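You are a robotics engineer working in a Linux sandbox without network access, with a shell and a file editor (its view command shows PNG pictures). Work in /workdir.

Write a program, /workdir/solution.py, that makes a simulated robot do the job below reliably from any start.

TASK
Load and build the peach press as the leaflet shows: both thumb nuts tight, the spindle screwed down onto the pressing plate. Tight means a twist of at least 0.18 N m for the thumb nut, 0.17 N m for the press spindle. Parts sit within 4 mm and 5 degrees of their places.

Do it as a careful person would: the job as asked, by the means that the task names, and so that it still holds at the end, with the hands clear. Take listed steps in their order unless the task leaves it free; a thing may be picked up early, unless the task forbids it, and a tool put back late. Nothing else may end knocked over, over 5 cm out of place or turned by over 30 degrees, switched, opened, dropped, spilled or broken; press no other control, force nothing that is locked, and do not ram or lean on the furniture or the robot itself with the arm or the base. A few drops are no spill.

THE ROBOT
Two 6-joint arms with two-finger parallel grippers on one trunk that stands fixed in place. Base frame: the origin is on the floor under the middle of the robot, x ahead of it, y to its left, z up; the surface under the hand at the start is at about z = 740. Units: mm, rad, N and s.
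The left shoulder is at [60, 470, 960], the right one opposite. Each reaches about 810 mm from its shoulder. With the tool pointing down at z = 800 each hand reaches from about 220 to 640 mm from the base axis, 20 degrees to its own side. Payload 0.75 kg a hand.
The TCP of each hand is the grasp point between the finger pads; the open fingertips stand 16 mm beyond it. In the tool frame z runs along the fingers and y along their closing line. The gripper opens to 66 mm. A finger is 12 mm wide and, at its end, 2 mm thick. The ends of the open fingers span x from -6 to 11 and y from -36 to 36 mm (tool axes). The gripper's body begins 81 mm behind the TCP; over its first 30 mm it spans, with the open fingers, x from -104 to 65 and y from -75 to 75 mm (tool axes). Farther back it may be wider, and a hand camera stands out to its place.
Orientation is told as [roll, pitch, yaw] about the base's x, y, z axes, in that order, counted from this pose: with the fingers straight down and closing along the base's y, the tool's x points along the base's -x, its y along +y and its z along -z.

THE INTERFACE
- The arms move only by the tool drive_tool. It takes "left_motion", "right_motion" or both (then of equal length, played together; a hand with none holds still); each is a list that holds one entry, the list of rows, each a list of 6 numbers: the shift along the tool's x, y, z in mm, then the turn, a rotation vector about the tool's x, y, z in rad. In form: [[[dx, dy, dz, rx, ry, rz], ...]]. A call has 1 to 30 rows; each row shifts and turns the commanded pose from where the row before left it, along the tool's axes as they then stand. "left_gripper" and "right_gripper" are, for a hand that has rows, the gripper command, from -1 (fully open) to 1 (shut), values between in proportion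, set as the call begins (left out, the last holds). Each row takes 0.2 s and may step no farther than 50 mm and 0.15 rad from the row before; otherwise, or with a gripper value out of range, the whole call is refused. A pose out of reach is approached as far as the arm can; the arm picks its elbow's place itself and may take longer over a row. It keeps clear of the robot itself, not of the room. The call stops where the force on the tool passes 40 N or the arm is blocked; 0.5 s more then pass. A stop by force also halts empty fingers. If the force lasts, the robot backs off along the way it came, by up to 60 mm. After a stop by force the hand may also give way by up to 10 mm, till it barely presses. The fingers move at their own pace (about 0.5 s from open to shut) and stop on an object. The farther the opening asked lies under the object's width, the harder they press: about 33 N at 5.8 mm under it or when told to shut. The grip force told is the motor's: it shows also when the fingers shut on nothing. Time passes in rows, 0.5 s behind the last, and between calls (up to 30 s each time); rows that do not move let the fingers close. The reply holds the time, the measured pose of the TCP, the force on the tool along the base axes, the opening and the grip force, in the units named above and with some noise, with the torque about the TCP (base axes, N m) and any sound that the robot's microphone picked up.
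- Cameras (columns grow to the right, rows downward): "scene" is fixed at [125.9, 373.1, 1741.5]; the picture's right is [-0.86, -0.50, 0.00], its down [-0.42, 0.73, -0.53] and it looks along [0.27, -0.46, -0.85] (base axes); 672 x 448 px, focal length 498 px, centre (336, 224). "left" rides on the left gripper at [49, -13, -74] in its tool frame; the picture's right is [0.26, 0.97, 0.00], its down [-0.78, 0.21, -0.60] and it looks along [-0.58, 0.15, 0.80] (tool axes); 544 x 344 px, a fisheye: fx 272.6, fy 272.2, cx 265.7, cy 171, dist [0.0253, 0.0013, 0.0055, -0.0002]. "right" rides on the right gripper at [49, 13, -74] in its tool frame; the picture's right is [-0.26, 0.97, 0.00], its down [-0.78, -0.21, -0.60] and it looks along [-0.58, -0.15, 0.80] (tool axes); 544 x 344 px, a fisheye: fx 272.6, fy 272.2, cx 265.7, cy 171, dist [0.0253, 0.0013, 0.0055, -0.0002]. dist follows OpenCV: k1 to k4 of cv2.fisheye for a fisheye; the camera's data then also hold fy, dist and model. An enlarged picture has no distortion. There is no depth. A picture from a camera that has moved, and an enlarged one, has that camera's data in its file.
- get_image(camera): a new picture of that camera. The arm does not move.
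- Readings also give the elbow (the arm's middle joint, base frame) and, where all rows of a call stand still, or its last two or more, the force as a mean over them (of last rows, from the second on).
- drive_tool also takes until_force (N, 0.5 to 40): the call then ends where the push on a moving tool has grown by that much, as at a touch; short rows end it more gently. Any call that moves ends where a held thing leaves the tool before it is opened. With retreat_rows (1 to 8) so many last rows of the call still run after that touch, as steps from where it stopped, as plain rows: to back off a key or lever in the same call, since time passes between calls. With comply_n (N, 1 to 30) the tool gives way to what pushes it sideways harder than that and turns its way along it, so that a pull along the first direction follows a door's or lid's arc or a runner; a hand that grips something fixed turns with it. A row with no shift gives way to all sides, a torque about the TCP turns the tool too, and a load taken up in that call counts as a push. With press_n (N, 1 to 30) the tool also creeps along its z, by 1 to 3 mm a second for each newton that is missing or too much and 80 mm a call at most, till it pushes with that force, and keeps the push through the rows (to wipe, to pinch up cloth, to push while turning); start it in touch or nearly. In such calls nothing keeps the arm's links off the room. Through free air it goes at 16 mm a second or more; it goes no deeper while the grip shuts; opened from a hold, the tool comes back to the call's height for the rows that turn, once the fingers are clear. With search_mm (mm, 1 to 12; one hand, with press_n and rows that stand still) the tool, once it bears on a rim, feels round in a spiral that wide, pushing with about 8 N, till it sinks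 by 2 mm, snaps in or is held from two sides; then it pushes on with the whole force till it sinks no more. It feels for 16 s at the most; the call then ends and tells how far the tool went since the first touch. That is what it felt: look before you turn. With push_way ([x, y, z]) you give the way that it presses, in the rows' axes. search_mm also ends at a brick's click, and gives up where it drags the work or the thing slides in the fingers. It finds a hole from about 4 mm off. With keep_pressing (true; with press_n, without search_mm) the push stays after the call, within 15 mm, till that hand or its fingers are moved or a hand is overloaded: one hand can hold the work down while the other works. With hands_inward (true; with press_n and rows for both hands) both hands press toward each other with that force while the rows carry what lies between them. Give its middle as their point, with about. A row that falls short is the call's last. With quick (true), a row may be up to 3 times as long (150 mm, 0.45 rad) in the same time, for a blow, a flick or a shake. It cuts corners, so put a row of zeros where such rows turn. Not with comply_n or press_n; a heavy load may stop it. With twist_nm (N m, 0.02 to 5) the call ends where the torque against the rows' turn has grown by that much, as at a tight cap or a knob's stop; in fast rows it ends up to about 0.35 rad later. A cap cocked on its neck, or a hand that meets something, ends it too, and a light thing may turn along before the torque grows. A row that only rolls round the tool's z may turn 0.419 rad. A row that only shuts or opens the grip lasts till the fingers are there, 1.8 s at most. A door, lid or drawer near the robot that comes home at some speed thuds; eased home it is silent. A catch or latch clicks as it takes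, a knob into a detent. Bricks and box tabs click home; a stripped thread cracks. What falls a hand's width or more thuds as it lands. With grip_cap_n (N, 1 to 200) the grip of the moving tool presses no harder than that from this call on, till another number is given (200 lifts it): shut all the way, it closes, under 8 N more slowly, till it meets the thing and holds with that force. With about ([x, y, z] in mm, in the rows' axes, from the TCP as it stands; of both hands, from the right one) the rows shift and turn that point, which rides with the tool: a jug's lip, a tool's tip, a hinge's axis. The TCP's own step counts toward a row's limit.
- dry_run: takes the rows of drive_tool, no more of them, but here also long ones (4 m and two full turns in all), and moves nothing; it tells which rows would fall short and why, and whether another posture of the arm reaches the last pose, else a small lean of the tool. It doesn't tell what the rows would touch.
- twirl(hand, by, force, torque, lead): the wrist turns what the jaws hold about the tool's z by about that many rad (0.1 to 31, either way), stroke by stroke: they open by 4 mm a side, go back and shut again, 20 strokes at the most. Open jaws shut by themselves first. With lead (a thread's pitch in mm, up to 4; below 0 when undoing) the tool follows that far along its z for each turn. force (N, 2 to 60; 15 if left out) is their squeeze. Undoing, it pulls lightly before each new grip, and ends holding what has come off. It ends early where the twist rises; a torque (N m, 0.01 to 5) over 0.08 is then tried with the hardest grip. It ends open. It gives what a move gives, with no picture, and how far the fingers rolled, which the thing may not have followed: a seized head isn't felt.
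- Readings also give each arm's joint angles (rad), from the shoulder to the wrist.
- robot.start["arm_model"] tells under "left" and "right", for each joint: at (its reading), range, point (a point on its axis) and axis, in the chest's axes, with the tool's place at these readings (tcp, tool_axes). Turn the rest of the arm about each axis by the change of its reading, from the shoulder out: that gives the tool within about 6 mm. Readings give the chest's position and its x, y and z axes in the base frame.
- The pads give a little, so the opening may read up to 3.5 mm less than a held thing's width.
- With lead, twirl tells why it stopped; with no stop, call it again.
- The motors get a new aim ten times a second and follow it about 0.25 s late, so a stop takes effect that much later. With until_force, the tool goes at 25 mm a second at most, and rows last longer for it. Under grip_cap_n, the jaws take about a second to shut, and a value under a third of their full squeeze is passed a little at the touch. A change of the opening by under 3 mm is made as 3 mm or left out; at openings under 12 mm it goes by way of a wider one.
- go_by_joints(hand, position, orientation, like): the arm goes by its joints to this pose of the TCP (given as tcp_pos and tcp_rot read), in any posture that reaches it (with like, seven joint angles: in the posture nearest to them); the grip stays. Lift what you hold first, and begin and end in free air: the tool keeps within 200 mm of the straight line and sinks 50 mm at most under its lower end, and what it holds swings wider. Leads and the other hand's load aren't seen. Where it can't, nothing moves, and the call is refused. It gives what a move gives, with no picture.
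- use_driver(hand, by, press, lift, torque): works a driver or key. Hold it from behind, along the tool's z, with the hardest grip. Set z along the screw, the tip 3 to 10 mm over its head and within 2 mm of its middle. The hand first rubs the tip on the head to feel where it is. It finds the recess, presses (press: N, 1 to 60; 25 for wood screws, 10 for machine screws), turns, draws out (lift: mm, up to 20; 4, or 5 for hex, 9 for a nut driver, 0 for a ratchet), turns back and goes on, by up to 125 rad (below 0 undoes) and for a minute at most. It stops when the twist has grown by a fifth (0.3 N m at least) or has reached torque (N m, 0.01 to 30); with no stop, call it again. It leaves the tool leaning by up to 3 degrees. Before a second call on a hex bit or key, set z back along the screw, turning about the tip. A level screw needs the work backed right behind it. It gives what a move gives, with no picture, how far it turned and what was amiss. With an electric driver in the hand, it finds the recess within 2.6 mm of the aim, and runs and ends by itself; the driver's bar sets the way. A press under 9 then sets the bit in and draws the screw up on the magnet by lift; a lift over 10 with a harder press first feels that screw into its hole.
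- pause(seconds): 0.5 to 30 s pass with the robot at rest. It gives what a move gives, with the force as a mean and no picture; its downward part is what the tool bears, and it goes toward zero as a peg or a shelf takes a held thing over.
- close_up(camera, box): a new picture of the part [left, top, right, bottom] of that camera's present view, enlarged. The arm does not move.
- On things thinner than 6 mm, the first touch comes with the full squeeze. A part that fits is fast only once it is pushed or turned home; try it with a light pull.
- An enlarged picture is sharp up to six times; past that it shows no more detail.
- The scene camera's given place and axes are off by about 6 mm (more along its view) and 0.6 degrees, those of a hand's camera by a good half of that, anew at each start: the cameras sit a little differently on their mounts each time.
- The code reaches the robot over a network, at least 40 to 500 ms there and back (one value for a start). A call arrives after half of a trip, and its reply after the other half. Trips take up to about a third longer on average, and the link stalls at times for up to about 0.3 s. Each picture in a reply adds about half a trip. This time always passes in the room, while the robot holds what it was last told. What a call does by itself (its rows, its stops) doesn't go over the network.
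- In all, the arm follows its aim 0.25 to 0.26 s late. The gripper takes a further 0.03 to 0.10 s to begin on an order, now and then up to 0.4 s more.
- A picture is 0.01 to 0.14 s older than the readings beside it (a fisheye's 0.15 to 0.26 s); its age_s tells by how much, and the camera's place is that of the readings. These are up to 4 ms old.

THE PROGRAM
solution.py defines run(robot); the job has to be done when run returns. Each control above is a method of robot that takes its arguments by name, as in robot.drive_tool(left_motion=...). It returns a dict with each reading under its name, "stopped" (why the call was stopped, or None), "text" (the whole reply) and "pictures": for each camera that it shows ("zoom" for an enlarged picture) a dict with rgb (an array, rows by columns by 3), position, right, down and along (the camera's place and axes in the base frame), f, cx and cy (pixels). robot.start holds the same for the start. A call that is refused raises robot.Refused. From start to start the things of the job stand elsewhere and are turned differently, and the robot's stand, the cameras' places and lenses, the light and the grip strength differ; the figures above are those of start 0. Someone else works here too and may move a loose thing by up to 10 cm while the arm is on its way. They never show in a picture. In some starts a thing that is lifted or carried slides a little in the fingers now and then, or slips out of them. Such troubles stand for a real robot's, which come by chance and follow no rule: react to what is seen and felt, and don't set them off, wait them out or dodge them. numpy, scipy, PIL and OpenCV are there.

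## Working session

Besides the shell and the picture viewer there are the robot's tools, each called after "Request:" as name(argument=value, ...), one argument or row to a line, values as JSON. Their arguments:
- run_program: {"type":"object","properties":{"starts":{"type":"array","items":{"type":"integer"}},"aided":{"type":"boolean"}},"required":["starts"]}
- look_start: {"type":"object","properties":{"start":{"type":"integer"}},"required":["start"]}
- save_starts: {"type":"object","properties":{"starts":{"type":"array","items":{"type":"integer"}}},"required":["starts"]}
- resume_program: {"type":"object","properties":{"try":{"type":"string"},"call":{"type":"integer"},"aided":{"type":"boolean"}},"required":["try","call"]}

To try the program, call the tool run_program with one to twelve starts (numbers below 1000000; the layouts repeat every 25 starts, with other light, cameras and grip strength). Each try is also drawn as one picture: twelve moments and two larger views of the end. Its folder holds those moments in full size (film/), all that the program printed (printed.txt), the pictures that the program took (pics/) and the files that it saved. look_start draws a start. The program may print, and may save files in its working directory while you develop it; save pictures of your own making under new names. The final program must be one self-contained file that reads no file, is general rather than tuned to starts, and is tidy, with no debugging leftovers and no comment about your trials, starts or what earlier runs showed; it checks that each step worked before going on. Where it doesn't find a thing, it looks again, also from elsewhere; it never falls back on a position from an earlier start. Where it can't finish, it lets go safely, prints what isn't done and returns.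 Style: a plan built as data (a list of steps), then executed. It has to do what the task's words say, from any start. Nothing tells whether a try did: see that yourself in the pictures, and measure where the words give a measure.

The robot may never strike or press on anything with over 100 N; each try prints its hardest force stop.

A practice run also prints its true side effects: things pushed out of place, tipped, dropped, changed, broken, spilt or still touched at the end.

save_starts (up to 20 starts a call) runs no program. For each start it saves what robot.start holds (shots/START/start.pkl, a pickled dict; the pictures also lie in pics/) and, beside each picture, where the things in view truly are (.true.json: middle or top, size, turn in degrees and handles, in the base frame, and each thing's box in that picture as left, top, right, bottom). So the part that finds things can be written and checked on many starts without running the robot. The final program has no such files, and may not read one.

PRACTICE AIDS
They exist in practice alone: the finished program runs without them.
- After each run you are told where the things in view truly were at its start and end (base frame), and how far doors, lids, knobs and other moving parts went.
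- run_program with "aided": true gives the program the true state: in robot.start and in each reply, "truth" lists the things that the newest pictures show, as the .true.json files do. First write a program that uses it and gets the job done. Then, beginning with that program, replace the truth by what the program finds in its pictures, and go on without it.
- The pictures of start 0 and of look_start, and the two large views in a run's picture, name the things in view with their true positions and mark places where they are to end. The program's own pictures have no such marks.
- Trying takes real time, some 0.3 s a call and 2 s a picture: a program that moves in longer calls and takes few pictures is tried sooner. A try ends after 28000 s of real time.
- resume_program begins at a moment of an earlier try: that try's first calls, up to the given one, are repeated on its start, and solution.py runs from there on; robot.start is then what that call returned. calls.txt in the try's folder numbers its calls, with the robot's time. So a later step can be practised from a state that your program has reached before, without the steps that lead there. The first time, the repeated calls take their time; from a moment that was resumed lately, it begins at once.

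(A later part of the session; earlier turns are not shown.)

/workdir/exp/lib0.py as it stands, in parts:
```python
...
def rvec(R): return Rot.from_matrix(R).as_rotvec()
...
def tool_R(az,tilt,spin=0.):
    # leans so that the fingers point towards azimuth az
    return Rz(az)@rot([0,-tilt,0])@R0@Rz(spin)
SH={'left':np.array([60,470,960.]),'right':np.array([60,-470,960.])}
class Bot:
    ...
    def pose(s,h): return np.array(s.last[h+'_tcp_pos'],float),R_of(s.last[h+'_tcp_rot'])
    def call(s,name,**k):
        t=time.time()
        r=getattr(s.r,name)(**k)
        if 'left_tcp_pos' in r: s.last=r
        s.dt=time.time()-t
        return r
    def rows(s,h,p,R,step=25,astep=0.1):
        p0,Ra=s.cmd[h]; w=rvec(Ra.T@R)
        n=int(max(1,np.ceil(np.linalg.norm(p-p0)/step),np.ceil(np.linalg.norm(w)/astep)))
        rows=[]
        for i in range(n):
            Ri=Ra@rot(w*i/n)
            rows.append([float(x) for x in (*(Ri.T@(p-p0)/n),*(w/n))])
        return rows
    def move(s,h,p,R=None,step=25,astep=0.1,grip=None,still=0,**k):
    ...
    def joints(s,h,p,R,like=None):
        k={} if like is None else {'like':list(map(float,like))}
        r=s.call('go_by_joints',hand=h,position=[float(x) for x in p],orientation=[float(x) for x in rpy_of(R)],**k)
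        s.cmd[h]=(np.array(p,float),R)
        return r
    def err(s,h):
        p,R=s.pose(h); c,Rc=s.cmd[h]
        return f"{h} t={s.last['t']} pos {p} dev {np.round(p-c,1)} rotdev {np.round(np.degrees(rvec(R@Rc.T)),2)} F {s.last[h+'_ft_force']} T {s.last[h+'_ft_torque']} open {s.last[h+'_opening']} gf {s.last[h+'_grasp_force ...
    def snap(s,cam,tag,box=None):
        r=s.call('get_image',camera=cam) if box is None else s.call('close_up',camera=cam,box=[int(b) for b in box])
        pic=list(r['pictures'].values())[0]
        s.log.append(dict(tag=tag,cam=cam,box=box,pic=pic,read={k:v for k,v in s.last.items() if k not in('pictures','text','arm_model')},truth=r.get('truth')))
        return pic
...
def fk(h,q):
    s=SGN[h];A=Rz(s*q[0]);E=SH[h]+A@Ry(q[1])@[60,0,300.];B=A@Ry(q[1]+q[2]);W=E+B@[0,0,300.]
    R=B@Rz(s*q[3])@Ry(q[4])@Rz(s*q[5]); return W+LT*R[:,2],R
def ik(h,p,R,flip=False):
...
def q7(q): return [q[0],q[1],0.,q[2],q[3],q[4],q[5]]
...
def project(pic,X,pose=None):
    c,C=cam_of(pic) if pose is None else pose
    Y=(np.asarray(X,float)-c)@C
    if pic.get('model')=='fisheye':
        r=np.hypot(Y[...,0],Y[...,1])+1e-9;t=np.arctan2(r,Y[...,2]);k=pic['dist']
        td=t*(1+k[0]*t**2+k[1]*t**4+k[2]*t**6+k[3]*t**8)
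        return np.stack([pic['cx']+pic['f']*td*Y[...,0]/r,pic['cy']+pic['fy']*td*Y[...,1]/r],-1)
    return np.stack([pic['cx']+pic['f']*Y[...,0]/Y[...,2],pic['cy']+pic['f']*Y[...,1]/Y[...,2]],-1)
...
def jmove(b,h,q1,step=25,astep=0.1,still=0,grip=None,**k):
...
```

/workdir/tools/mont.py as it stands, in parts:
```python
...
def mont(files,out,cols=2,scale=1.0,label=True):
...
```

View /workdir/start0/pics/000_scene.png

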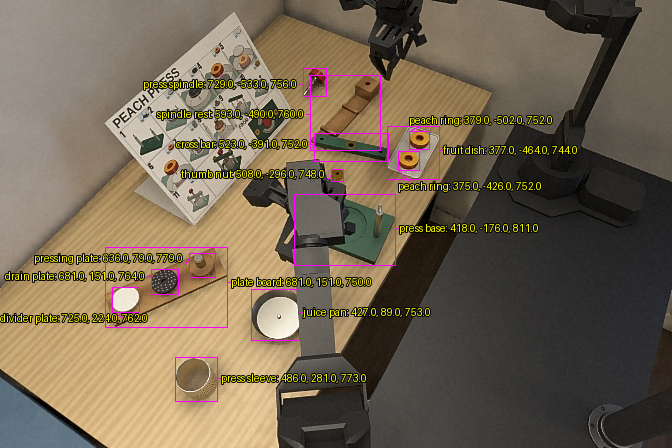

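```bash
cd /workdir && cat tools/mont.py; ls runs/004_start0/pics runs/003_start0/pics tmp; python3 -c "
import pickle
L=pickle.load(open('runs/004_start0/log.pkl','rb'))
for i,l in enumerate(L): print(i,l['tag'],l['cam'],l['pic']['rgb'].shape,round(l['pic']['f']))
"; cat runs/008_start5/calls.txt | head -20; cat exp/e6.py
```

```text
import sys
from PIL import Image, ImageDraw
def mont(files,out,cols=2,scale=1.0,label=True):
    ims=[Image.open(f).convert('RGB') if isinstance(f,str) else Image.fromarray(f) for f in files]
    ims=[i.resize((int(i.width*scale),int(i.height*scale)),Image.LANCZOS) for i in ims]
    w=max(i.width for i in ims);h=max(i.height for i in ims)
    rows=(len(ims)+cols-1)//cols
    M=Image.new('RGB',(w*cols,h*rows))
    d=ImageDraw.Draw(M)
    for k,i in enumerate(ims):
        M.paste(i,((k%cols)*w,(k//cols)*h))
        if label and isinstance(files[k],str): d.text(((k%cols)*w+3,(k//cols)*h+3),'/'.join(files[k].split('/')[-3:]).replace('/pics',''),fill=(255,255,0))
    M.save(out)
if __name__=='__main__':
    mont(sys.argv[4:],sys.argv[1],int(sys.argv[2]),float(sys.argv[3]))
runs/003_start0/pics:
000_left.json
000_left.png
000_right.json
000_right.png
000_scene.json
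000_scene.png
032_right.json
032_right.png
033_zoom.json
033_zoom.png
034_zoom.json
034_zoom.png
040_right.json
040_right.png
041_zoom.json
041_zoom.png
043_right.json
043_right.png

runs/004_start0/pics:
000_left.json
000_left.png
000_right.json
000_right.png
000_scene.json
000_scene.png
002_scene.json
002_scene.png
003_zoom.json
003_zoom.png
005_zoom.json
005_zoom.png
008_zoom.json
008_zoom.png
010_zoom.json
010_zoom.png
013_zoom.json
013_zoom.png
015_zoom.json
015_zoom.png
018_zoom.json
018_zoom.png
022_zoom.json
022_zoom.png
027_zoom.json
027_zoom.png
032_zoom.json
032_zoom.png
038_zoom.json
038_zoom.png
043_zoom.json
043_zoom.png
048_zoom.json
048_zoom.png
053_zoom.json
053_zoom.png
057_zoom.json
057_zoom.png
059_zoom.json
059_zoom.png
062_zoom.json
062_zoom.png
067_zoom.json
067_zoom.png
072_zoom.json
072_zoom.png
078_zoom.json
078_zoom.png
080_zoom.json
080_zoom.png
085_zoom.json
085_zoom.png
088_zoom.json
088_zoom.png
093_zoom.json
093_zoom.png
095_zoom.json
095_zoom.png
100_zoom.json
100_zoom.png
102_zoom.json
102_zoom.png
107_zoom.json
107_zoom.png
109_zoom.json
109_zoom.png

tmp:
hull.npy
m.png
m2.png
m3.png
0 scene scene (448, 672, 3) 498
1 press base scene (448, 672, 3) 1925
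2 press base right (544, 544, 3) 528
3 press base right (544, 544, 3) 521
4 press base right (544, 544, 3) 528
5 press base right (544, 544, 3) 523
6 press base right (544, 544, 3) 523
7 press base right (544, 544, 3) 526
8 press base right (544, 544, 3) 508
9 thumb nut right (544, 544, 3) 1992
10 thumb nut right (544, 544, 3) 1978
11 cross bar right (544, 544, 3) 397
12 cross bar right (544, 544, 3) 392
13 peach ring right (544, 544, 3) 1246
14 peach ring right (544, 544, 3) 1179
15 press spindle right (544, 544, 3) 1134
16 press spindle right (544, 544, 3) 1136
17 press spindle right (544, 544, 3) 1128
18 spindle rest right (544, 544, 3) 400
19 spindle rest right (544, 544, 3) 397
20 juice pan left (544, 544, 3) 728
21 juice pan left (544, 544, 3) 717
22 press sleeve left (544, 544, 3) 874
23 press sleeve left (544, 544, 3) 869
24 drain plate left (544, 544, 3) 1199
25 drain plate left (544, 544, 3) 1255
26 divider plate left (544, 544, 3) 1222
27 divider plate left (544, 544, 3) 1259
28 pressing plate left (544, 544, 3) 1063
29 pressing plate left (544, 544, 3) 1099
1 2.3 s drive_tool
2 3.4 s pause
3 4.7 s pause
4 5.9 s pause
5 7.1 s pause
6 8.3 s pause
7 12.0 s pause
8 15.7 s pause
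9 19.4 s pause
10 23.1 s pause
11 26.8 s pause
12 30.4 s pause
13 34.2 s pause
14 35.9 s drive_tool
15 37.6 s drive_tool
16 39.3 s drive_tool
17 41.0 s drive_tool
18 42.7 s drive_tool
19 44.4 s drive_tool
20 46.0 s drive_tool
def run(robot):
    b=Bot(robot);h='right';np.set_printoptions(precision=2,suppress=True,linewidth=200)
    def show(tag):
        print(tag,b.last['t'],b.pose(h)[0]-b.cmd[h][0],np.degrees(ik(h,*b.pose(h))-ik(h,*b.cmd[h])),b.last[h+'_ft_force'],b.last[h+'_ft_torque'])
    jmove(b,h,ik(h,np.array([520,-380,900.]),tool_R(0.1,0)));show('go')
    for i in range(12): b.call('pause',seconds=.5 if i<5 else 3);show('pause')
    for i in range(10): b.move(h,b.cmd[h][0],still=4);show('zero')
    for i in range(10): b.move(h,b.cmd[h][0]+[0,0,.05*(-1)**i],still=0);show('tiny')
```

```bash
cd /workdir && python3 -c "
import pickle,sys
sys.path.insert(0,'tools')
from mont import mont
L=pickle.load(open('runs/004_start0/log.pkl','rb'))
mont([L[i]['pic']['rgb'] for i in (2,9,10,11,12,13,15,16,17,18,19,20,22,24,26,28)],'tmp/m.png',4,0.7)
"
```

```text
(no output)
```

View /workdir/tmp/m.png

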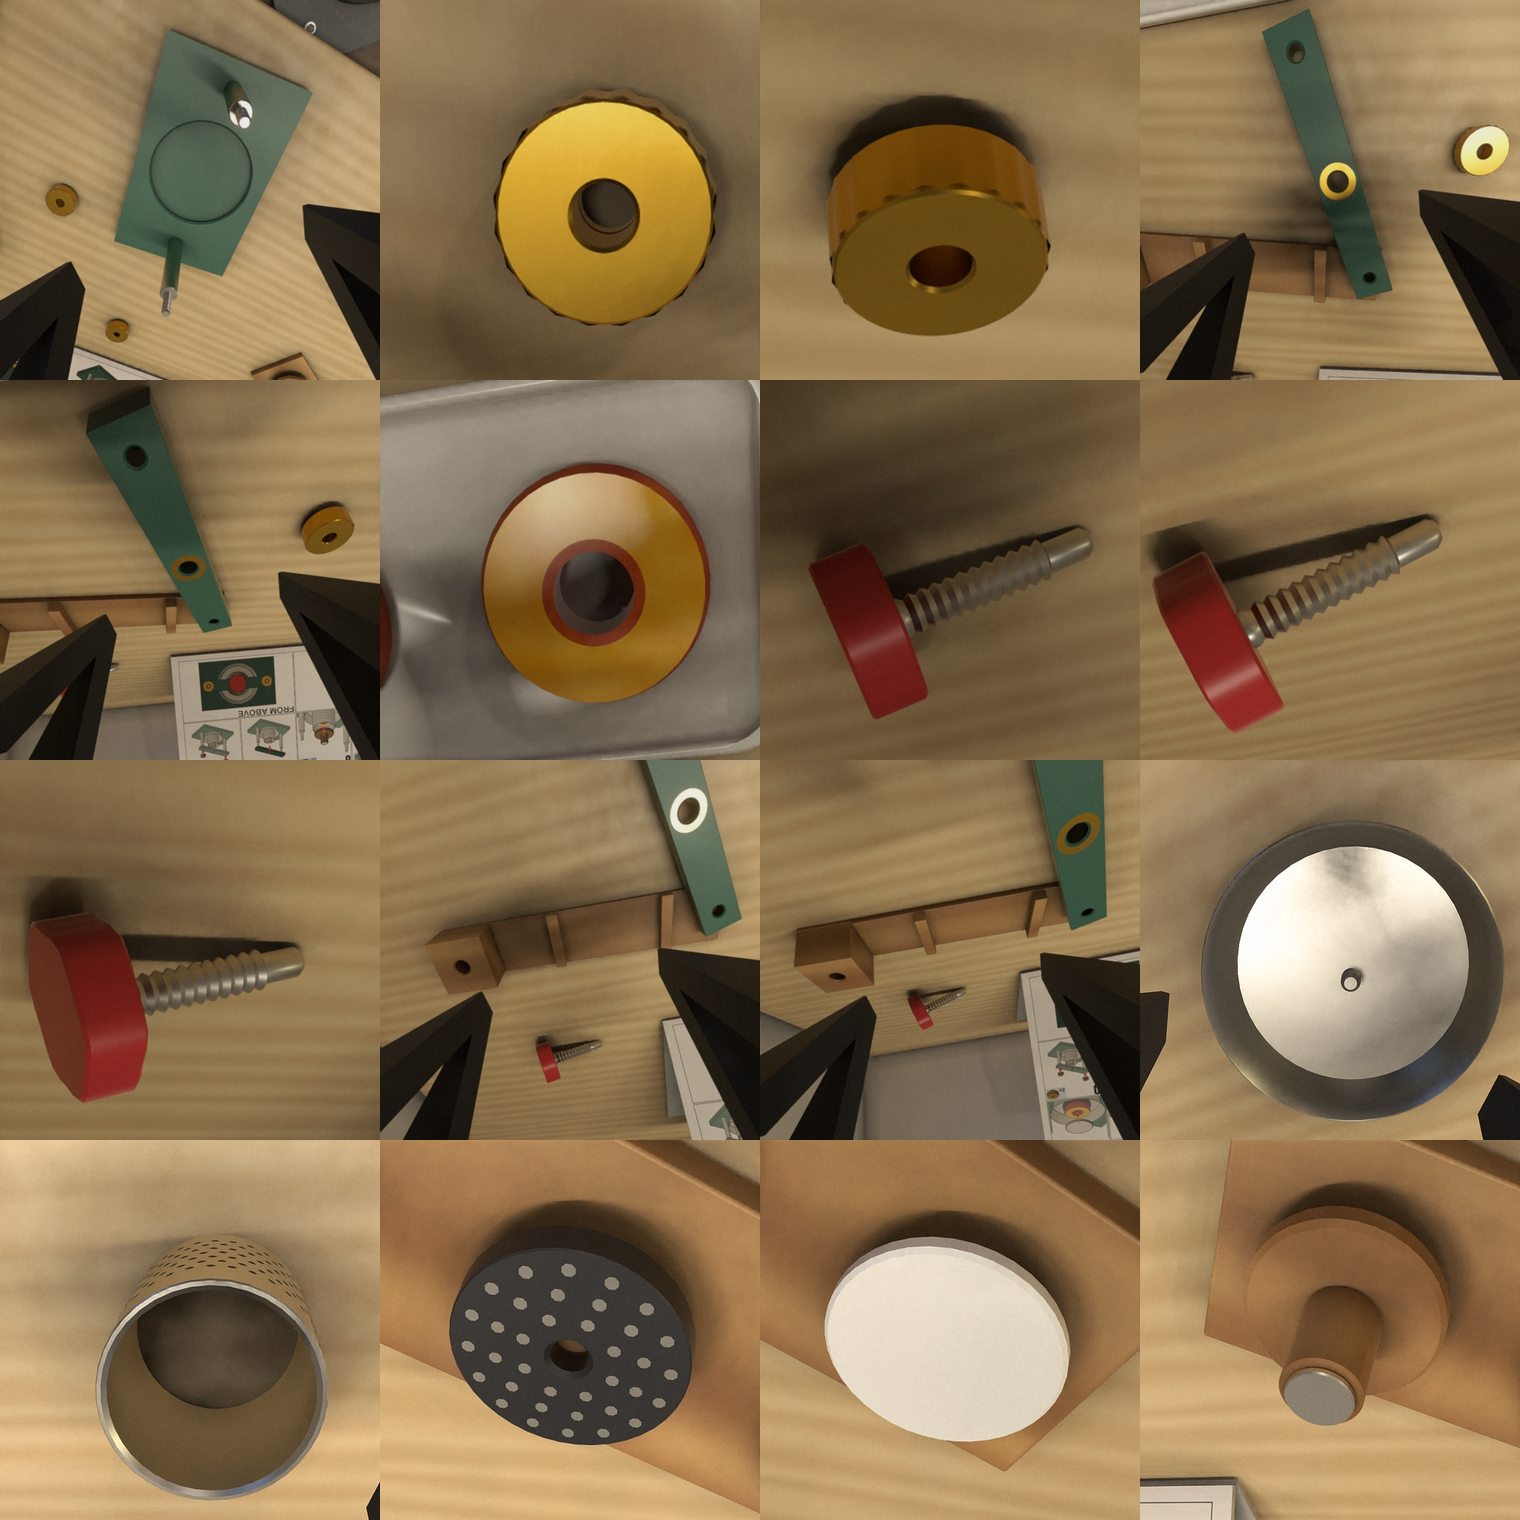

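View /workdir/runs/003_start0/pics/033_zoom.png

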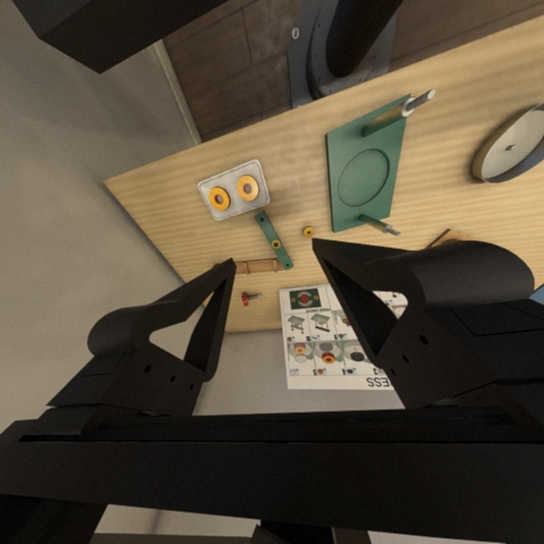

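```bash
cd /workdir && cat > tools/layouts.py <<'E'
import json,glob,numpy as np
def layout(s):
    T={}
    for f in sorted(glob.glob(f'/workdir/shots/{s}/pics/*.true.json')):
        for t in json.load(open(f))['things']:
            k=(t['name'],tuple(t['centre']));T[k]=t
    return list(T.values())
if __name__=='__main__':
  for s in range(20):
    o=[]
    for t in layout(s):
        c=np.array(t['centre']);dl=np.hypot(c[0]-60,c[1]-470);dr=np.hypot(c[0]-60,c[1]+470)
        n=t['name'].replace('press ','').replace('thumb ','').replace('peach ','').replace(' plate','').replace('juice ','').replace('cross ','')
        if n in('fruit dish','plate board'):continue
        if n=='base':
            a=np.radians(t['yaw']);u=78*np.array([np.cos(a),np.sin(a)]);P=[c[:2]+u,c[:2]-u]
            o.insert(0,f"BASE({c[0]:.0f},{c[1]:.0f},{t['yaw']:.0f}) L{dl:.0f} R{dr:.0f} posts "+' '.join(f"L{np.hypot(p[0]-60,p[1]-470):.0f}/R{np.hypot(p[0]-60,p[1]+470):.0f}" for p in P)+'\n   ')
        else:o.append(f"{n}{'L' if dl<dr else 'R'}{min(dl,dr):.0f}"+(f"/{max(dl,dr):.0f}" if max(dl,dr)<740 else ''))
    print(s,' '.join(o))
E
python3 tools/layouts.py
```

```text
0 BASE(418,-176,6) L739 R463 posts L772/R530 L712/R400
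    panL529/669 drainL698 sleeveL466 ringR318 dividerL709 ringR321 pressingL696 barR470 nutR481 spindleR672 spindle restR533
1 BASE(546,-41,-94) L705 R648 posts L760/R595 L655/R706
    panL482/637 drainL544 sleeveL324 ringR334 dividerL519 ringR276 pressingL580 barR417 nutR699 nutR605 spindleR507 spindle restR522
2 BASE(379,-16,135) L581 R555 posts L505/R573 L658/R547
    panL203 drainL535 sleeveL359 ringR353/723 dividerL481 ringR287 pressingL596 barR688/691 nutR335 nutR582 spindleR380 spindle restR475
3 BASE(375,-105,-73) L656 R482 posts L732/R445 L579/R528
    panL441/670 drainL526 sleeveL303 ringR257 dividerL522 ringR261 pressingL543 barR641 nutR651 nutR465/540 spindleR430 spindle restR460
4 BASE(467,-108,178) L707 R545 posts L663/R491 L757/R604
    panL284 drainL475 sleeveL487/630 ringR242 dividerL423 ringR211 pressingL536 barR555 nutR314/731 nutR406 spindleR341 spindle restR532 leafletL822
5 BASE(355,-33,40) L583 R527 posts L575/R603 L601/R453
    panL388/687 drainL482 sleeveL296 ringR295 dividerL468 ringR230 pressingL508 barR417 nutR363 nutR672/702 spindleR613 spindle restR475 leafletL763
6 BASE(511,11,83) L643 R659 posts L598/R724 L695/R598
    panL448 drainL548 sleeveL362 ringR353/740 dividerL550 ringR312 pressingL558 barR481 nutR683 nutR386 spindleR305 spindle restR517
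7 BASE(437,-96,173) L680 R531 posts L632/R487 L733/R583
    panL461/714 drainL634 sleeveL401 ringR455 dividerL571 ringR425 pressingL702 barR665 nutR353 nutR682 spindleR512 spindle restR559
8 BASE(542,21,72) L659 R688 posts L630/R759 L695/R619
    panL382 drainL547 sleeveL470 ringR332 dividerL538 ringR303 pressingL569 barR547/602 nutR407/701 nutR480 spindleR526
9 BASE(314,-12,-1) L545 R524 posts L586/R565 L512/R492
    panL473/707 drainL576 sleeveL424 ringR269 dividerL549 ringR230 pressingL613 barR524 nutR609 nutR385/672 spindleR413 spindle restR460 leafletR799
10 BASE(329,-138,-143) L665 R427 posts L687/R352 L652/R503
    panL429/613 drainL488 sleeveL315 ringR257 dividerL481 ringR239 pressingL508 barR662 nutR475 nutR389 spindleR555 spindle restR562 leafletR829
11 BASE(572,-145,-104) L800 R606 posts L849/R553 L757/R665
    panL528/649 drainL619 sleeveL456 ringR330 dividerL594 ringR308 pressingL654/701 barR393 nutR531/675 nutR317 spindleR411 spindle restR501
12 BASE(308,-139,175) L658 R414 posts L626/R378 L697/R460
    panL514/594 drainL562 sleeveL274 ringR332 dividerL534 ringR293 pressingL600 barR247 nutR646/702 nutR673 spindleR562
13 BASE(402,21,-167) L564 R598 posts L537/R543 L601/R658
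    panL376 drainL577 sleeveL328 ringR307 dividerL540 ringR263 pressingL623 barR591 nutR576/731 nutR440 spindleR249
14 BASE(551,-25,-112) L697 R663 posts L732/R593 L670/R734
    panL416/699 drainL499 sleeveL307 ringR340 dividerL482 ringR303 pressingL529 barR388 nutR263 nutR243 spindleR592 spindle restR569
15 BASE(432,-6,-39) L604 R595 posts L680/R599 L528/R600
    panL334/705 drainL438 sleeveL262 ringR296/735 dividerL402 ringR229 pressingL486 barR248 nutR409/631 nutR314 spindleR654 leafletL751 spindle restR428
16 BASE(489,-26,81) L656 R617 posts L608/R683 L709/R555
    panL441 drainL560 sleeveL344 ringR333 dividerL583 ringR275 pressingL549 barR299 nutR498/624 nutL693 spindleR604 spindle restR522
17 BASE(543,-23,104) L690 R658 posts L624/R699 L758/R624
    panL455/604 drainL502 sleeveL352 ringR236 dividerL472 ringR226 pressingL544 barR473 nutR408/665 nutR466/675 spindleR608 spindle restR380
18 BASE(635,-190,-158) L875 R640 posts L853/R562 L904/R717
    panR372 drainL607/711 sleeveL395 ringR338 dividerL548 ringR331 pressingR655/672 barR446 nutR466/667 nutR608 spindleR359 spindle restR547
19 BASE(406,2,-37) L582 R585 posts L657/R589 L508/R591
    panL391 drainL547 sleeveL290 ringR453/727 dividerL498 ringR411 pressingL603 barR706 nutR640 nutR406 spindleR701 spindle restR517
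```

```bash
cd /workdir && cat > exp/e7.py <<'E'
def run(robot):
    b=Bot(robot);h='right';np.set_printoptions(precision=1,suppress=True,linewidth=200)
    def base():
        T=robot.get_image(camera='scene')['truth']
        T=[t for t in (T['things'] if isinstance(T,dict) else T) if t['name']=='press base']
        print(T);return T[0]
    jmove(b,'left',ik('left',np.array([300,450,1080.]),tool_R(0,0.2)))
    jmove(b,h,ik(h,np.array([300,-450,1080.]),tool_R(0,0.2)))
    for k,pull in enumerate(([-120,-30],[-130,-60])):
        t=base();a=np.radians(t['yaw']);u=78*np.array([np.cos(a),np.sin(a)]);c=np.array(t['centre'][:2])
        P=sorted([c+u,c-u],key=lambda p:np.linalg.norm(p-SH[h][:2]))[k];d=P-SH[h][:2];az=np.arctan2(d[1],d[0])
        R=tool_R(az,np.radians(45));p=np.array([*P,800.])+8*R[:,2]
        jmove(b,h,ik(h,p-90*R[:,2]+[0,0,110],R),grip=-1)
        b.move(h,p-70*R[:,2],R);b.move(h,p,R);print(b.err(h));b.snap(h,'pre')
        b.move(h,p,R,grip=1,still=3);print(b.err(h));b.snap(h,'grip')
        for i in range(1,5):
            b.move(h,p+np.r_[pull,0]*i/4,R,step=5);print(b.err(h))
        b.snap(h,'end');base()
        b.move(h,b.pose(h)[0],R,still=2);b.move(h,b.cmd[h][0],R,grip=-1,still=3)
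        b.move(h,b.cmd[h][0]-70*R[:,2],R);b.move(h,b.cmd[h][0]+[0,0,130],R)
        jmove(b,h,ik(h,np.array([300,-450,1080.]),tool_R(0,0.2)))
    base()
E
cat exp/lib0.py exp/e7.py > solution.py
```

```text
(no output)
```

Request:
run_program(
  starts=[1],
  aided=true,
)

```text
start 1: the program ran to its end; ended at 68 s after 39 calls; force stops 1, the hardest at 40 N; side effects: none; picture: runs/009_start1/film.png
truly, at the start (base frame, mm): press base middle [546.0, -41.0, 811.0], turned -94.0 degrees; juice pan middle [359.0, 92.0, 753.0], turned 58.0 degrees; drain plate middle [542.0, 218.0, 764.0], turned -96.0 degrees; press sleeve middle [383.0, 446.0, 773.0], turned -23.0 degrees; peach ring middle [325.0, -266.0, 752.0], turned -106.0 degrees; divider plate middle [551.0, 302.0, 762.0], turned -96.0 degrees; peach ring middle [303.0, -339.0, 752.0], turned -106.0 degrees; pressing plate middle [532.0, 133.0, 779.0], turned -96.0 degrees; cross bar middle [407.0, -239.0, 748.0], turned 136.0 degrees; thumb nut middle [663.0, -116.0, 748.0], turned 118.0 degrees; thumb nut middle [640.0, -299.0, 748.0], turned -99.0 degrees; press spindle middle [566.0, -496.0, 756.0], turned 87.0 degrees; fruit dish middle [314.0, -302.0, 744.0], turned -106.0 degrees; spindle rest middle [557.0, -310.0, 760.0], turned -90.0 degrees; plate board middle [542.0, 218.0, 750.0], turned -96.0 degrees
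truly, at the end (base frame, mm): press base middle [384.0, -165.0, 811.0], turned -105.0 degrees; juice pan middle [359.0, 92.0, 753.0], turned 58.0 degrees; drain plate middle [542.0, 218.0, 764.0], turned -96.0 degrees; press sleeve middle [383.0, 446.0, 773.0], turned -23.0 degrees; peach ring middle [307.0, -313.0, 752.0], turned -106.0 degrees; divider plate middle [551.0, 302.0, 762.0], turned -96.0 degrees; peach ring middle [287.0, -385.0, 752.0], turned -106.0 degrees; pressing plate middle [532.0, 133.0, 779.0], turned -96.0 degrees; cross bar middle [386.0, -286.0, 748.0], turned 166.0 degrees; thumb nut middle [663.0, -116.0, 748.0], turned 118.0 degrees; thumb nut middle [640.0, -299.0, 748.0], turned -99.0 degrees; press spindle middle [566.0, -496.0, 756.0], turned 87.0 degrees; fruit dish middle [295.0, -362.0, 744.0], turned -105.0 degrees; spindle rest middle [551.0, -326.0, 760.0], turned -86.0 degrees
107.2  798.1] dev [-5.   8.3  3.8] rotdev [ 0.5 -0.   0.6] F [-5.3, 0.3, 0.8] T [0.15, -0.18, -0.03] open 13.7 gf 33.2 dt 1.4
right t=21.1 pos [ 521.4 -117.5  798.1] dev [6.3 5.5 3.8] rotdev [ 0.8 -1.   0.1] F [18.2, 12.0, 0.1] T [0.01, 0.09, 0.05] open 13.3 gf 32.8 dt 1.9
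right t=23.2 pos [ 495.7 -129.   797.6] dev [10.6  1.5  3.3] rotdev [ 0.7 -0.9 -0.7] F [19.4, 11.6, -0.5] T [0.05, 0.0, 0.05] open 13.3 gf 33.3 dt 2.0
right t=25.2 pos [ 465.6 -139.1  797.3] dev [10.5 -1.1  3. ] rotdev [ 0.5 -0.9 -0.7] F [19.8, 10.5, 0.5] T [0.01, -0.06, -0.02] open 13.7 gf 32.9 dt 1.9
right t=27.2 pos [ 436.  -146.2  796.6] dev [10.9 -0.7  2.3] rotdev [ 0.5 -0.9 -0.9] F [19.0, 9.6, 0.2] T [-0.04, 0.0, 0.04] open 13.7 gf 33.2 dt 1.6
[{'name': 'press base', 'centre': [474.0, -91.0, 811.0], 'size': [200.0, 130.0, 143.0], 'yaw': -117.0, 'tilt': 0, 'foot_top_z': [740.0, 883.0]}]
STOP None ['right hand out of reach, approached as far as the arm can']
[{'name': 'press base', 'centre': [474.0, -91.0, 811.0], 'size': [200.0, 130.0, 143.0], 'yaw': -118.0, 'tilt': 0, 'foot_top_z': [740.0, 883.0]}]
STOPPED stopped in row 3 (right hand): the force on the tool passed its limit at 40 N (the readings are from after the stop); the commanded pose is now the measured one
right t=46.1 pos [544.    1.1 794.7] dev [0. 0. 0.] rotdev [0. 0. 0.] F [-2.5, 0.4, 1.6] T [0.26, -0.18, 0.16] open 66.1 gf 0.0 dt 0.9
right t=47.8 pos [519.3   0.  793.3] dev [ 4.7 18.1 -1. ] rotdev [-0.6 -2.7  2.1] F [14.8, 23.7, 0.2] T [-0.27, 0.02, -0.2] open 7.2 gf 32.7 dt 1.1
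right t=50.1 pos [497.5 -23.3 793.3] dev [15.4  9.8 -1. ] rotdev [-0.7 -2.7  1.4] F [14.7, 18.0, -1.9] T [-0.17, 0.01, -0.18] open 8.4 gf 32.9 dt 2.5
right t=52.2 pos [467.6 -39.6 795.7] dev [18.   8.5  1.4] rotdev [-0.6 -2.9  0.4] F [17.3, 14.2, -1.9] T [0.1, 0.28, 0.02] open 9.5 gf 32.9 dt 6.2
right t=54.6 pos [436.4 -54.9 795.9] dev [19.3  8.2  1.6] rotdev [-0.6 -3.8  1.1] F [18.0, 17.0, -0.3] T [0.01, 0.21, 0.11] open 10.3 gf 32.5 dt 5.7
right t=56.8 pos [405.4 -70.6 795. ] dev [20.8  7.5  0.7] rotdev [-0.6 -3.9  1.2] F [16.9, 16.1, -0.3] T [0.0, 0.11, 0.13] open 11.0 gf 33.0 dt 5.4
[{'name': 'press base', 'centre': [383.0, -167.0, 811.0], 'size': [200.0, 130.0, 143.0], 'yaw': -104.0, 'tilt': 0, 'foot_top_z': [740.0, 883.0]}]
STOP None ['right hand out of reach, approached as far as the arm can']
[{'name': 'press base', 'centre': [384.0, -165.0, 811.0], 'size': [200.0, 130.0, 143.0], 'yaw': -105.0, 'tilt': 0, 'foot_top_z': [740.0, 883.0]}]
```

```bash
cd /workdir
cat > exp/e8.py <<'E'
def run(robot):
    b=Bot(robot);h='right';np.set_printoptions(precision=2,suppress=True,linewidth=200)
    D=np.degrees
    def read(): return ik(h,*b.pose(h))
    def seq(qs):
        pa,Ra=b.cmd[h];rows=[]
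        for q in qs:
            p,R=fk(h,q);rows.append([float(x) for x in(*(Ra.T@(p-pa)),*rvec(Ra.T@R))]);pa,Ra=p,R
        r=b.call('drive_tool',**{h+'_motion':[rows]});b.cmd[h]=(pa,Ra)
        if r['stopped'] or any('reach' in x for x in r): print('STOP',r['text'])
    p=np.array([480,-200,900.]);R=tool_R(0.6,0.2,0.7);q=ik(h,p,R)
    b.joints(h,p,R,q7(q));print('joints',b.dt,D(read()-q),b.last['t'])
    print(b.last['text'])
    b.joints(h,p+[0,0,1],R,q7(q));print('joints',b.dt,D(read()-q),b.last['t'])
    b.joints(h,p,R,q7(q));print('joints',b.dt,D(read()-q),b.last['t'])
    a=np.radians([1.5,3,2,1.5,1.5,1.5]);dev={}
    for s in(1,-1,1,-1):
        seq([q-s*a/2,q-s*a,q-s*a,q-s*a*.66,q-s*a*.33,q]);dev[s]=read()-q;print('probe',s,D(dev[s]))
    c=-(dev[1]+dev[-1])/2;band=(dev[-1]-dev[1])/2;print('centre',D(c),'band',D(band))
    seq([read()+c]);q0=read()
    for i in range(4): seq([q0+c]);print('hold',D(read()-q0))
    for j in range(6):
        o=[]
        for k in(.6,.8,1,1.2,1.4,1.7,2):
            for s in(1,-1):
                q0=read();d=np.zeros(6);d[j]=s*k*band[j];seq([q0+c+d,q0+c+d,q0+c]);m=D(read()-q0);o.append((m[j],np.abs(np.delete(m,j)).max()))
        o=np.array(o);print('pulse',j,o[:,0],'others',o[:,1].max())
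    pic=b.snap(h,'z',[100,20,200,120]);print({k:v for k,v in pic.items() if k!='rgb'})
    pic=b.snap(h,'z');print({k:v for k,v in pic.items() if k!='rgb'})
    for box in([100,-60,300,140],[100,0,400,100]):
        try: pic=b.snap(h,'z',box);print(pic['rgb'].shape,{k:v for k,v in pic.items() if k!='rgb'})
        except Exception as e: print(e)
E
cat exp/lib0.py exp/e8.py > solution.py
```

```text
(no output)
```

Request:
run_program(
  starts=[3],
  aided=true,
)

```text
start 3: the program ran to its end; ended at 115 s after 100 calls; force stops 0; side effects: none; picture: runs/010_start3/film.png
truly, at the start (base frame, mm): press base middle [375.0, -105.0, 811.0], turned -73.0 degrees; juice pan middle [347.0, 135.0, 753.0], turned -53.0 degrees; drain plate middle [541.0, 257.0, 764.0], turned -106.0 degrees; press sleeve middle [328.0, 329.0, 773.0], turned 61.0 degrees; peach ring middle [260.0, -309.0, 752.0], turned -57.0 degrees; divider plate middle [565.0, 339.0, 762.0], turned -106.0 degrees; peach ring middle [302.0, -373.0, 752.0], turned -57.0 degrees; pressing plate middle [517.0, 176.0, 779.0], turned -106.0 degrees; cross bar middle [584.0, -100.0, 748.0], turned -83.0 degrees; thumb nut middle [669.0, -239.0, 748.0], turned -50.0 degrees; thumb nut middle [238.0, -40.0, 748.0], turned 82.0 degrees; press spindle middle [449.0, -286.0, 756.0], turned 102.0 degrees; spindle rest middle [507.0, -360.0, 760.0], turned -90.0 degrees; fruit dish middle [281.0, -341.0, 744.0], turned -57.0 degrees
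truly, at the end (base frame, mm): press base middle [375.0, -105.0, 811.0], turned -73.0 degrees; juice pan middle [347.0, 135.0, 753.0], turned -53.0 degrees; drain plate middle [541.0, 257.0, 764.0], turned -106.0 degrees; press sleeve middle [328.0, 329.0, 773.0], turned 61.0 degrees; peach ring middle [260.0, -309.0, 752.0], turned -57.0 degrees; divider plate middle [565.0, 339.0, 762.0], turned -106.0 degrees; peach ring middle [302.0, -373.0, 752.0], turned -57.0 degrees; pressing plate middle [517.0, 176.0, 779.0], turned -106.0 degrees; cross bar middle [584.0, -100.0, 748.0], turned -83.0 degrees; thumb nut middle [669.0, -239.0, 748.0], turned -50.0 degrees; thumb nut middle [238.0, -40.0, 748.0], turned 82.0 degrees; press spindle middle [449.0, -286.0, 756.0], turned 102.0 degrees; spindle rest middle [507.0, -360.0, 760.0], turned -90.0 degrees; fruit dish middle [281.0, -341.0, 744.0], turned -57.0 degrees; leaflet middle [740.0, 46.0, 873.0], turned -93.0 degrees
95, 0.002, 1.772, 1.082]
left_elbow: [150.9, 298.9, 1196.9]
right_tcp_pos: [475.4, -205.2, 893.8]
right_tcp_rot: [0.11, -0.132, -0.105]
right_ft_force: [-7.5, -5.2, -0.6]
right_ft_torque: [-0.17, 0.19, 0.04]
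right_opening: 66.1
right_grasp_force: 0.0
right_joint angles: [0.565, 0.44, 0.0, 1.527, 0.005, 1.004, 0.658]
right_elbow: [212.8, -373.1, 1206.0]
chest position: [0.1, -0.1, 960.0]
chest axes: [[1.0, 0.0, 0.0], [0.0, 1.0, 0.0], [0.0, 0.0, 1.0]]
joints 0.3195319175720215 [-0.18  0.33  0.65 -0.08  0.49 -0.29] 2.2
joints 0.3246440887451172 [-0.17  0.36  0.55 -0.08  0.55 -0.28] 3.0
probe 1 [-0.23  0.26 -0.12 -0.15 -0.31 -0.28]
probe -1 [0.2  2.75 0.46 0.09 0.43 0.05]
probe 1 [-0.24  0.19 -0.09 -0.18 -0.23 -0.39]
probe -1 [ 0.14  2.39  1.14 -0.04 -0.05  0.44]
centre [ 0.05 -1.29 -0.52  0.11  0.14 -0.03] band [0.19 1.1  0.61 0.07 0.09 0.42]
hold [ 0.03 -0.03  0.05 -0.09 -0.1   0.07]
hold [ 0.03 -0.04  0.04 -0.09 -0.09  0.07]
hold [ 0.03 -0.05  0.03 -0.09 -0.07  0.07]
hold [ 0.03 -0.04 -0.   -0.09 -0.05  0.07]
pulse 0 [-0.03 -0.01  0.05  0.   -0.03 -0.08  0.02 -0.04  0.07 -0.04  0.11 -0.11  0.2  -0.17] others 0.21909877829725277
pulse 1 [ 0.05 -0.04  0.02 -0.02  0.02 -0.04  0.06 -0.28  0.28 -0.23  0.55 -0.68  0.97 -0.94] others 0.30235459952623894
pulse 2 [ 0.09 -0.05  0.16 -0.01  0.07 -0.27  0.22 -0.26  0.29 -0.14  0.42 -0.34  0.84 -0.43] others 0.24299358273827765
pulse 3 [-0.02  0.11 -0.   -0.06  0.05 -0.   -0.   -0.    0.01 -0.   -0.   -0.   -0.   -0.  ] others 0.1787634323904634
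pulse 4 [0.19 0.06 0.03 0.02 0.03 0.02 0.02 0.01 0.02 0.   0.04 0.02 0.02 0.15] others 0.0810746732366911
pulse 5 [ 0.11  0.01  0.01 -0.28 -0.03 -0.21  0.19 -0.08  0.12 -0.2   0.11 -0.02  0.1  -0.51] others 0.16655279340997747
{'position': array([ 409.3, -187.7,  955.4]), 'right': array([0.37, 0.92, 0.12]), 'down': array([ 0.71, -0.37,  0.6 ]), 'along': array([ 0.6 , -0.14, -0.79]), 'f': 1037.1, 'cx': 801.2, 'cy': 737.4, 'age_s': 0.207}
{'position': array([ 409.3, -187.7,  955.4]), 'right': array([0.37, 0.92, 0.12]), 'down': array([ 0.71, -0.37,  0.6 ]), 'along': array([ 0.6 , -0.14, -0.79]), 'f': 272.6, 'cx': 265.7, 'cy': 171.0, 'fy': 272.2, 'dist': array([ 0.03,  0.  ,  0.01, -0.  ]), 'model': 'fisheye', 'age_s': 0.194}
-60 is not a number from 0 to 344
(544, 544, 3) {'position': array([ 409.3, -187.7,  955.4]), 'right': array([0.37, 0.92, 0.12]), 'down': array([ 0.71, -0.37,  0.6 ]), 'along': array([ 0.6 , -0.14, -0.79]), 'f': 383.8, 'cx': 307.2, 'cy': 481.8, 'age_s': 0.197}
```

```bash
cd /workdir && python3 -c "
import pickle,sys
sys.path.insert(0,'tools')
from mont import mont
from layouts import layout
ims=[pickle.load(open(f'shots/{s}/start.pkl','rb'))['pictures']['scene']['rgb'] for s in range(20)]
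mont(ims,'tmp/m.png',4,0.7)
S={}
for s in range(20):
    for t in layout(s): S.setdefault(t['name'],set()).add(tuple(t['size']))
    print(s,[(t['centre'],t['yaw'],t['tilt'],t['foot_top_z']) for t in layout(s) if t['name'] in('leaflet',)],[(t['tilt'],t['foot_top_z']) for t in layout(s) if t['name'] in('cross bar','press spindle')])
print(S)
"
```

```text
0 [] [(2, [740.0, 764.0]), (71, [712.0, 801.0])]
1 [] [(0, [740.0, 756.0]), (71, [720.0, 792.0])]
2 [] [(0, [740.0, 756.0]), (71, [719.0, 793.0])]
3 [] [(0, [740.0, 756.0]), (71, [711.0, 802.0])]
4 [([745.0, 15.0, 873.0], -94.0, 0, [740.0, 1005.0])] [(10, [740.0, 786.0]), (71, [711.0, 801.0])]
5 [([713.0, 75.0, 873.0], -91.0, 0, [740.0, 1005.0])] [(0, [740.0, 756.0]), (71, [720.0, 792.0])]
6 [] [(3, [740.0, 764.0]), (71, [720.0, 793.0])]
7 [] [(0, [740.0, 756.0]), (71, [720.0, 793.0])]
8 [] [(0, [740.0, 756.0]), (71, [710.0, 802.0])]
9 [([746.0, -60.0, 873.0], -90.0, 0, [740.0, 1005.0])] [(0, [740.0, 756.0]), (71, [713.0, 800.0])]
10 [([781.0, -60.0, 873.0], -90.0, 0, [740.0, 1005.0])] [(0, [740.0, 756.0]), (76, [720.0, 796.0])]
11 [] [(3, [740.0, 765.0]), (71, [718.0, 795.0])]
12 [] [(23, [740.0, 767.0]), (71, [720.0, 792.0])]
13 [] [(13, [740.0, 777.0]), (71, [719.0, 793.0])]
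14 [] [(0, [740.0, 756.0]), (90, [746.0, 796.0])]
15 [([692.0, 65.0, 873.0], -84.0, 0, [740.0, 1005.0])] [(0, [740.0, 756.0]), (71, [717.0, 796.0])]
16 [] [(17, [740.0, 764.0]), (71, [712.0, 800.0])]
17 [] [(25, [740.0, 775.0]), (71, [710.0, 802.0])]
18 [] [(0, [740.0, 756.0]), (71, [711.0, 801.0])]
19 [] [(0, [740.0, 756.0]), (71, [710.0, 802.0])]
{'press base': {(200.0, 130.0, 143.0)}, 'juice pan': {(112.0, 112.0, 27.0)}, 'drain plate': {(56.0, 56.0, 8.0)}, 'press sleeve': {(65.0, 65.0, 66.0)}, 'peach ring': {(52.0, 52.0, 16.0)}, 'divider plate': {(56.0, 56.0, 5.0)}, 'pressing plate': {(56.0, 56.0, 38.0)}, 'cross bar': {(188.0, 30.0, 16.0)}, 'thumb nut': {(30.0, 30.0, 17.0)}, 'press spindle': {(50.0, 50.0, 78.0)}, 'fruit dish': {(160.0, 90.0, 8.0)}, 'spindle rest': {(260.0, 50.0, 40.0)}, 'plate board': {(250.0, 80.0, 20.0)}, 'leaflet': {(420.0, 193.0, 265.0)}}
```

View /workdir/tmp/m.png

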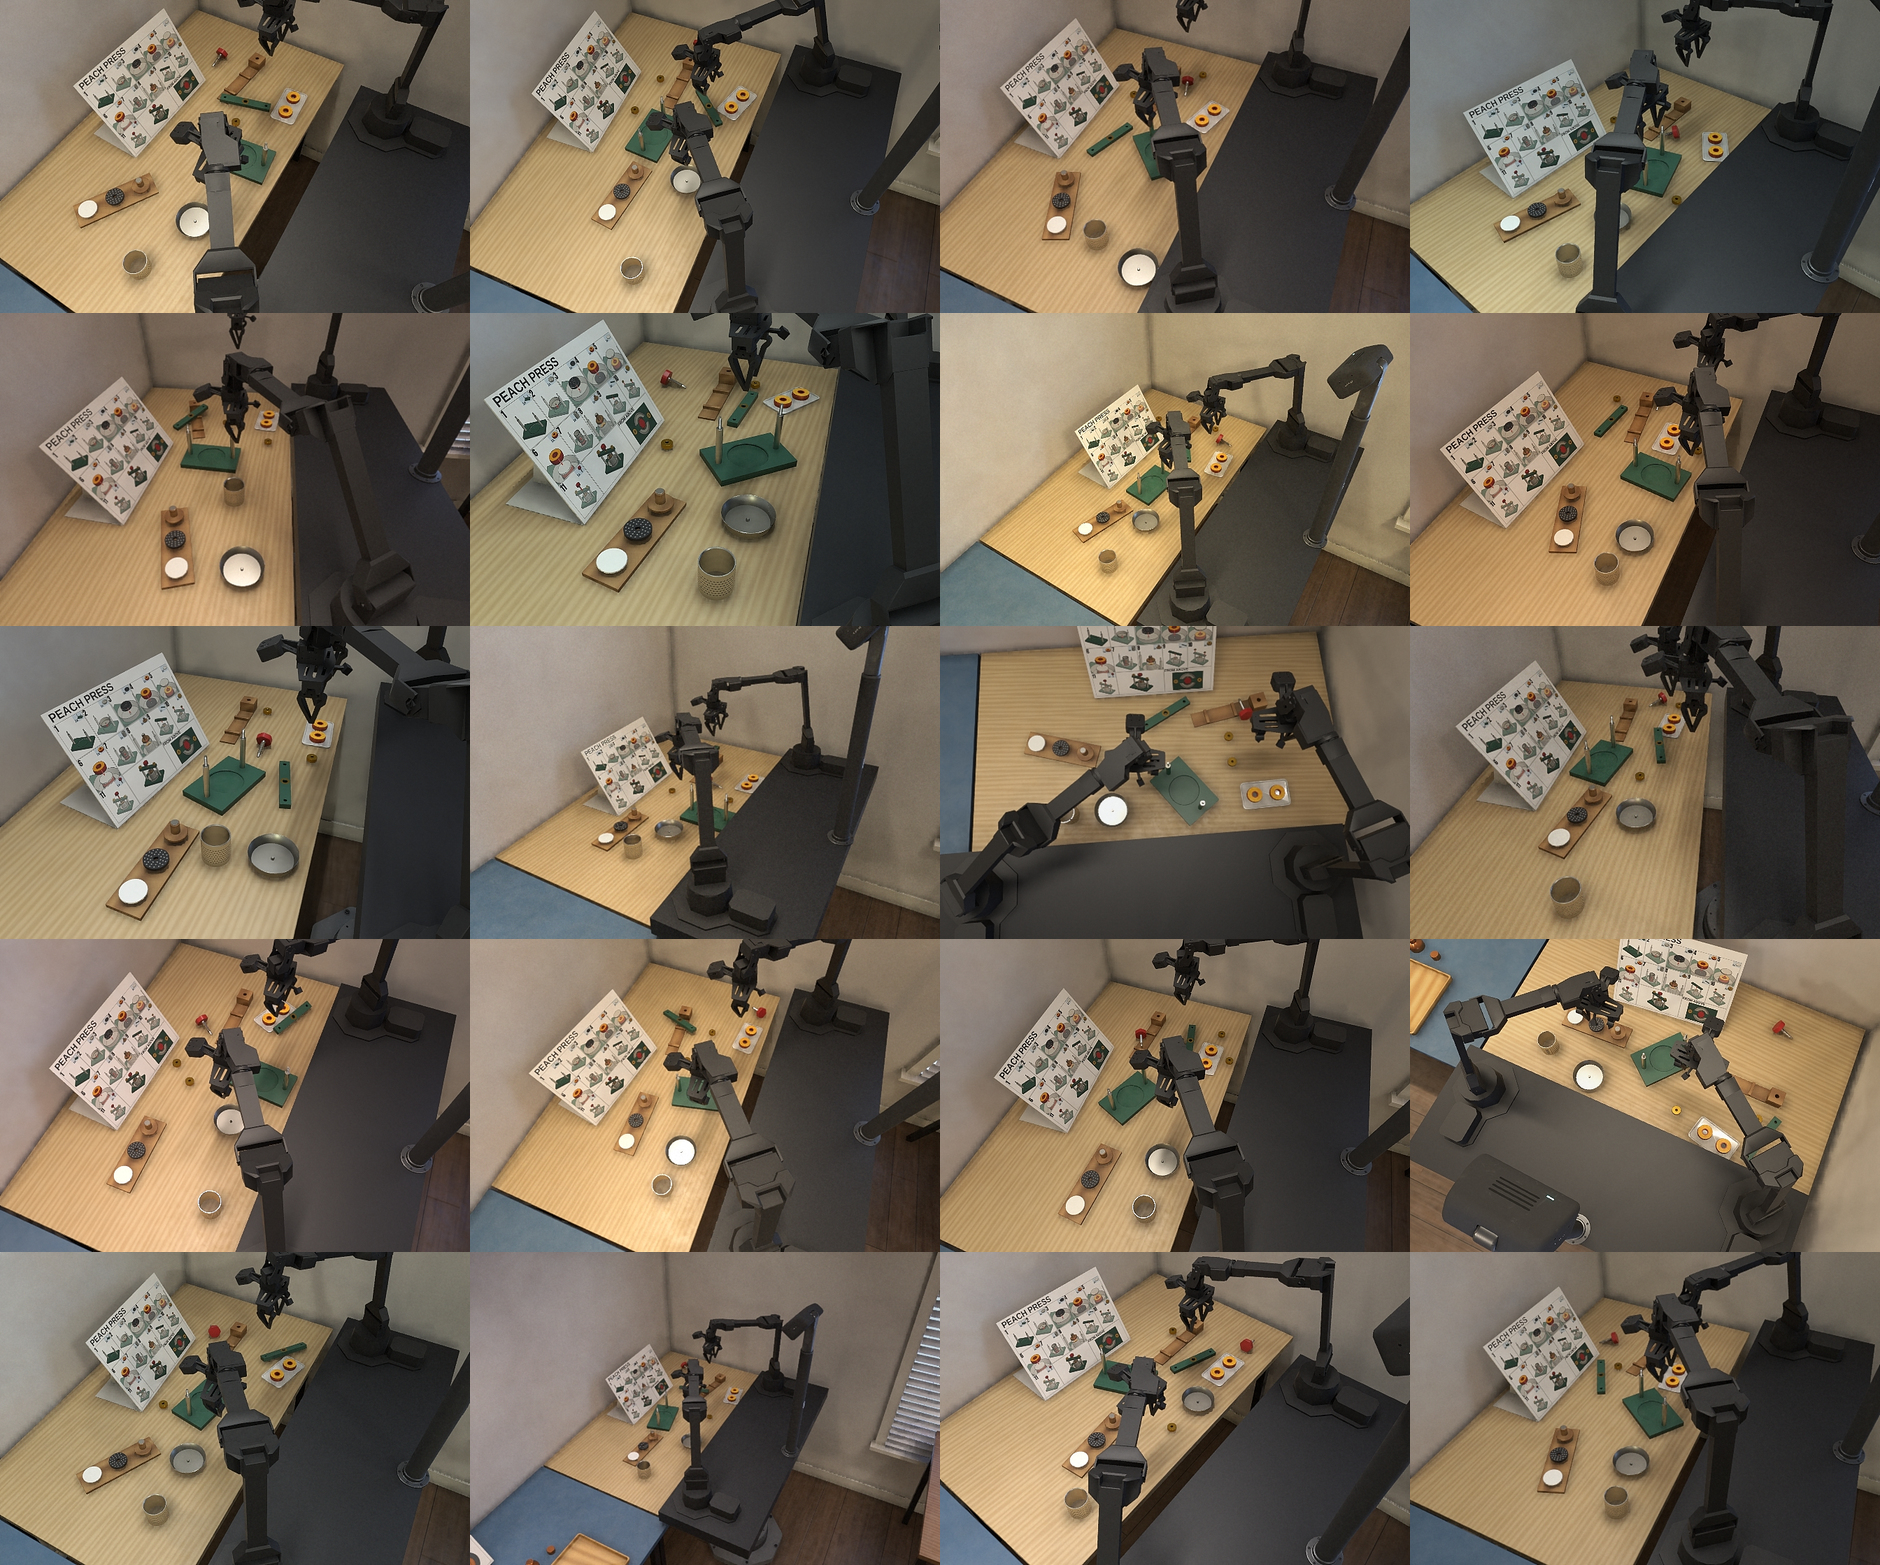

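```bash
cd /workdir && df -h /workdir | tail -1 && cat > tmp/o.py <<'E'
exec(open('/workdir/tools/metro.py').read())
ims=[]
for s in range(20):
    p=pickle.load(open(f'shots/{s}/start.pkl','rb'))['pictures']['scene']
    Y,X=np.meshgrid(np.arange(800,-1000,-4.),np.arange(1200,0,-4.));uv=project(p,np.dstack([X,Y,0*X+740])).astype('f4')
    im=cv2.remap(p['rgb'],uv[...,0],uv[...,1],cv2.INTER_LINEAR)
    for x in(200,300,600,900,1000):im[(1200-x)//4,::3]=(0,255,255)
    for y in(-800,-700,-600,0,600):im[::3,(800-y)//4]=(0,255,255)
    ims.append(im)
mont(ims,'tmp/m.png',4,1)
E
python3 tmp/o.py
```

```text
/dev/vda        252G  1.7G   80G   3% /
```

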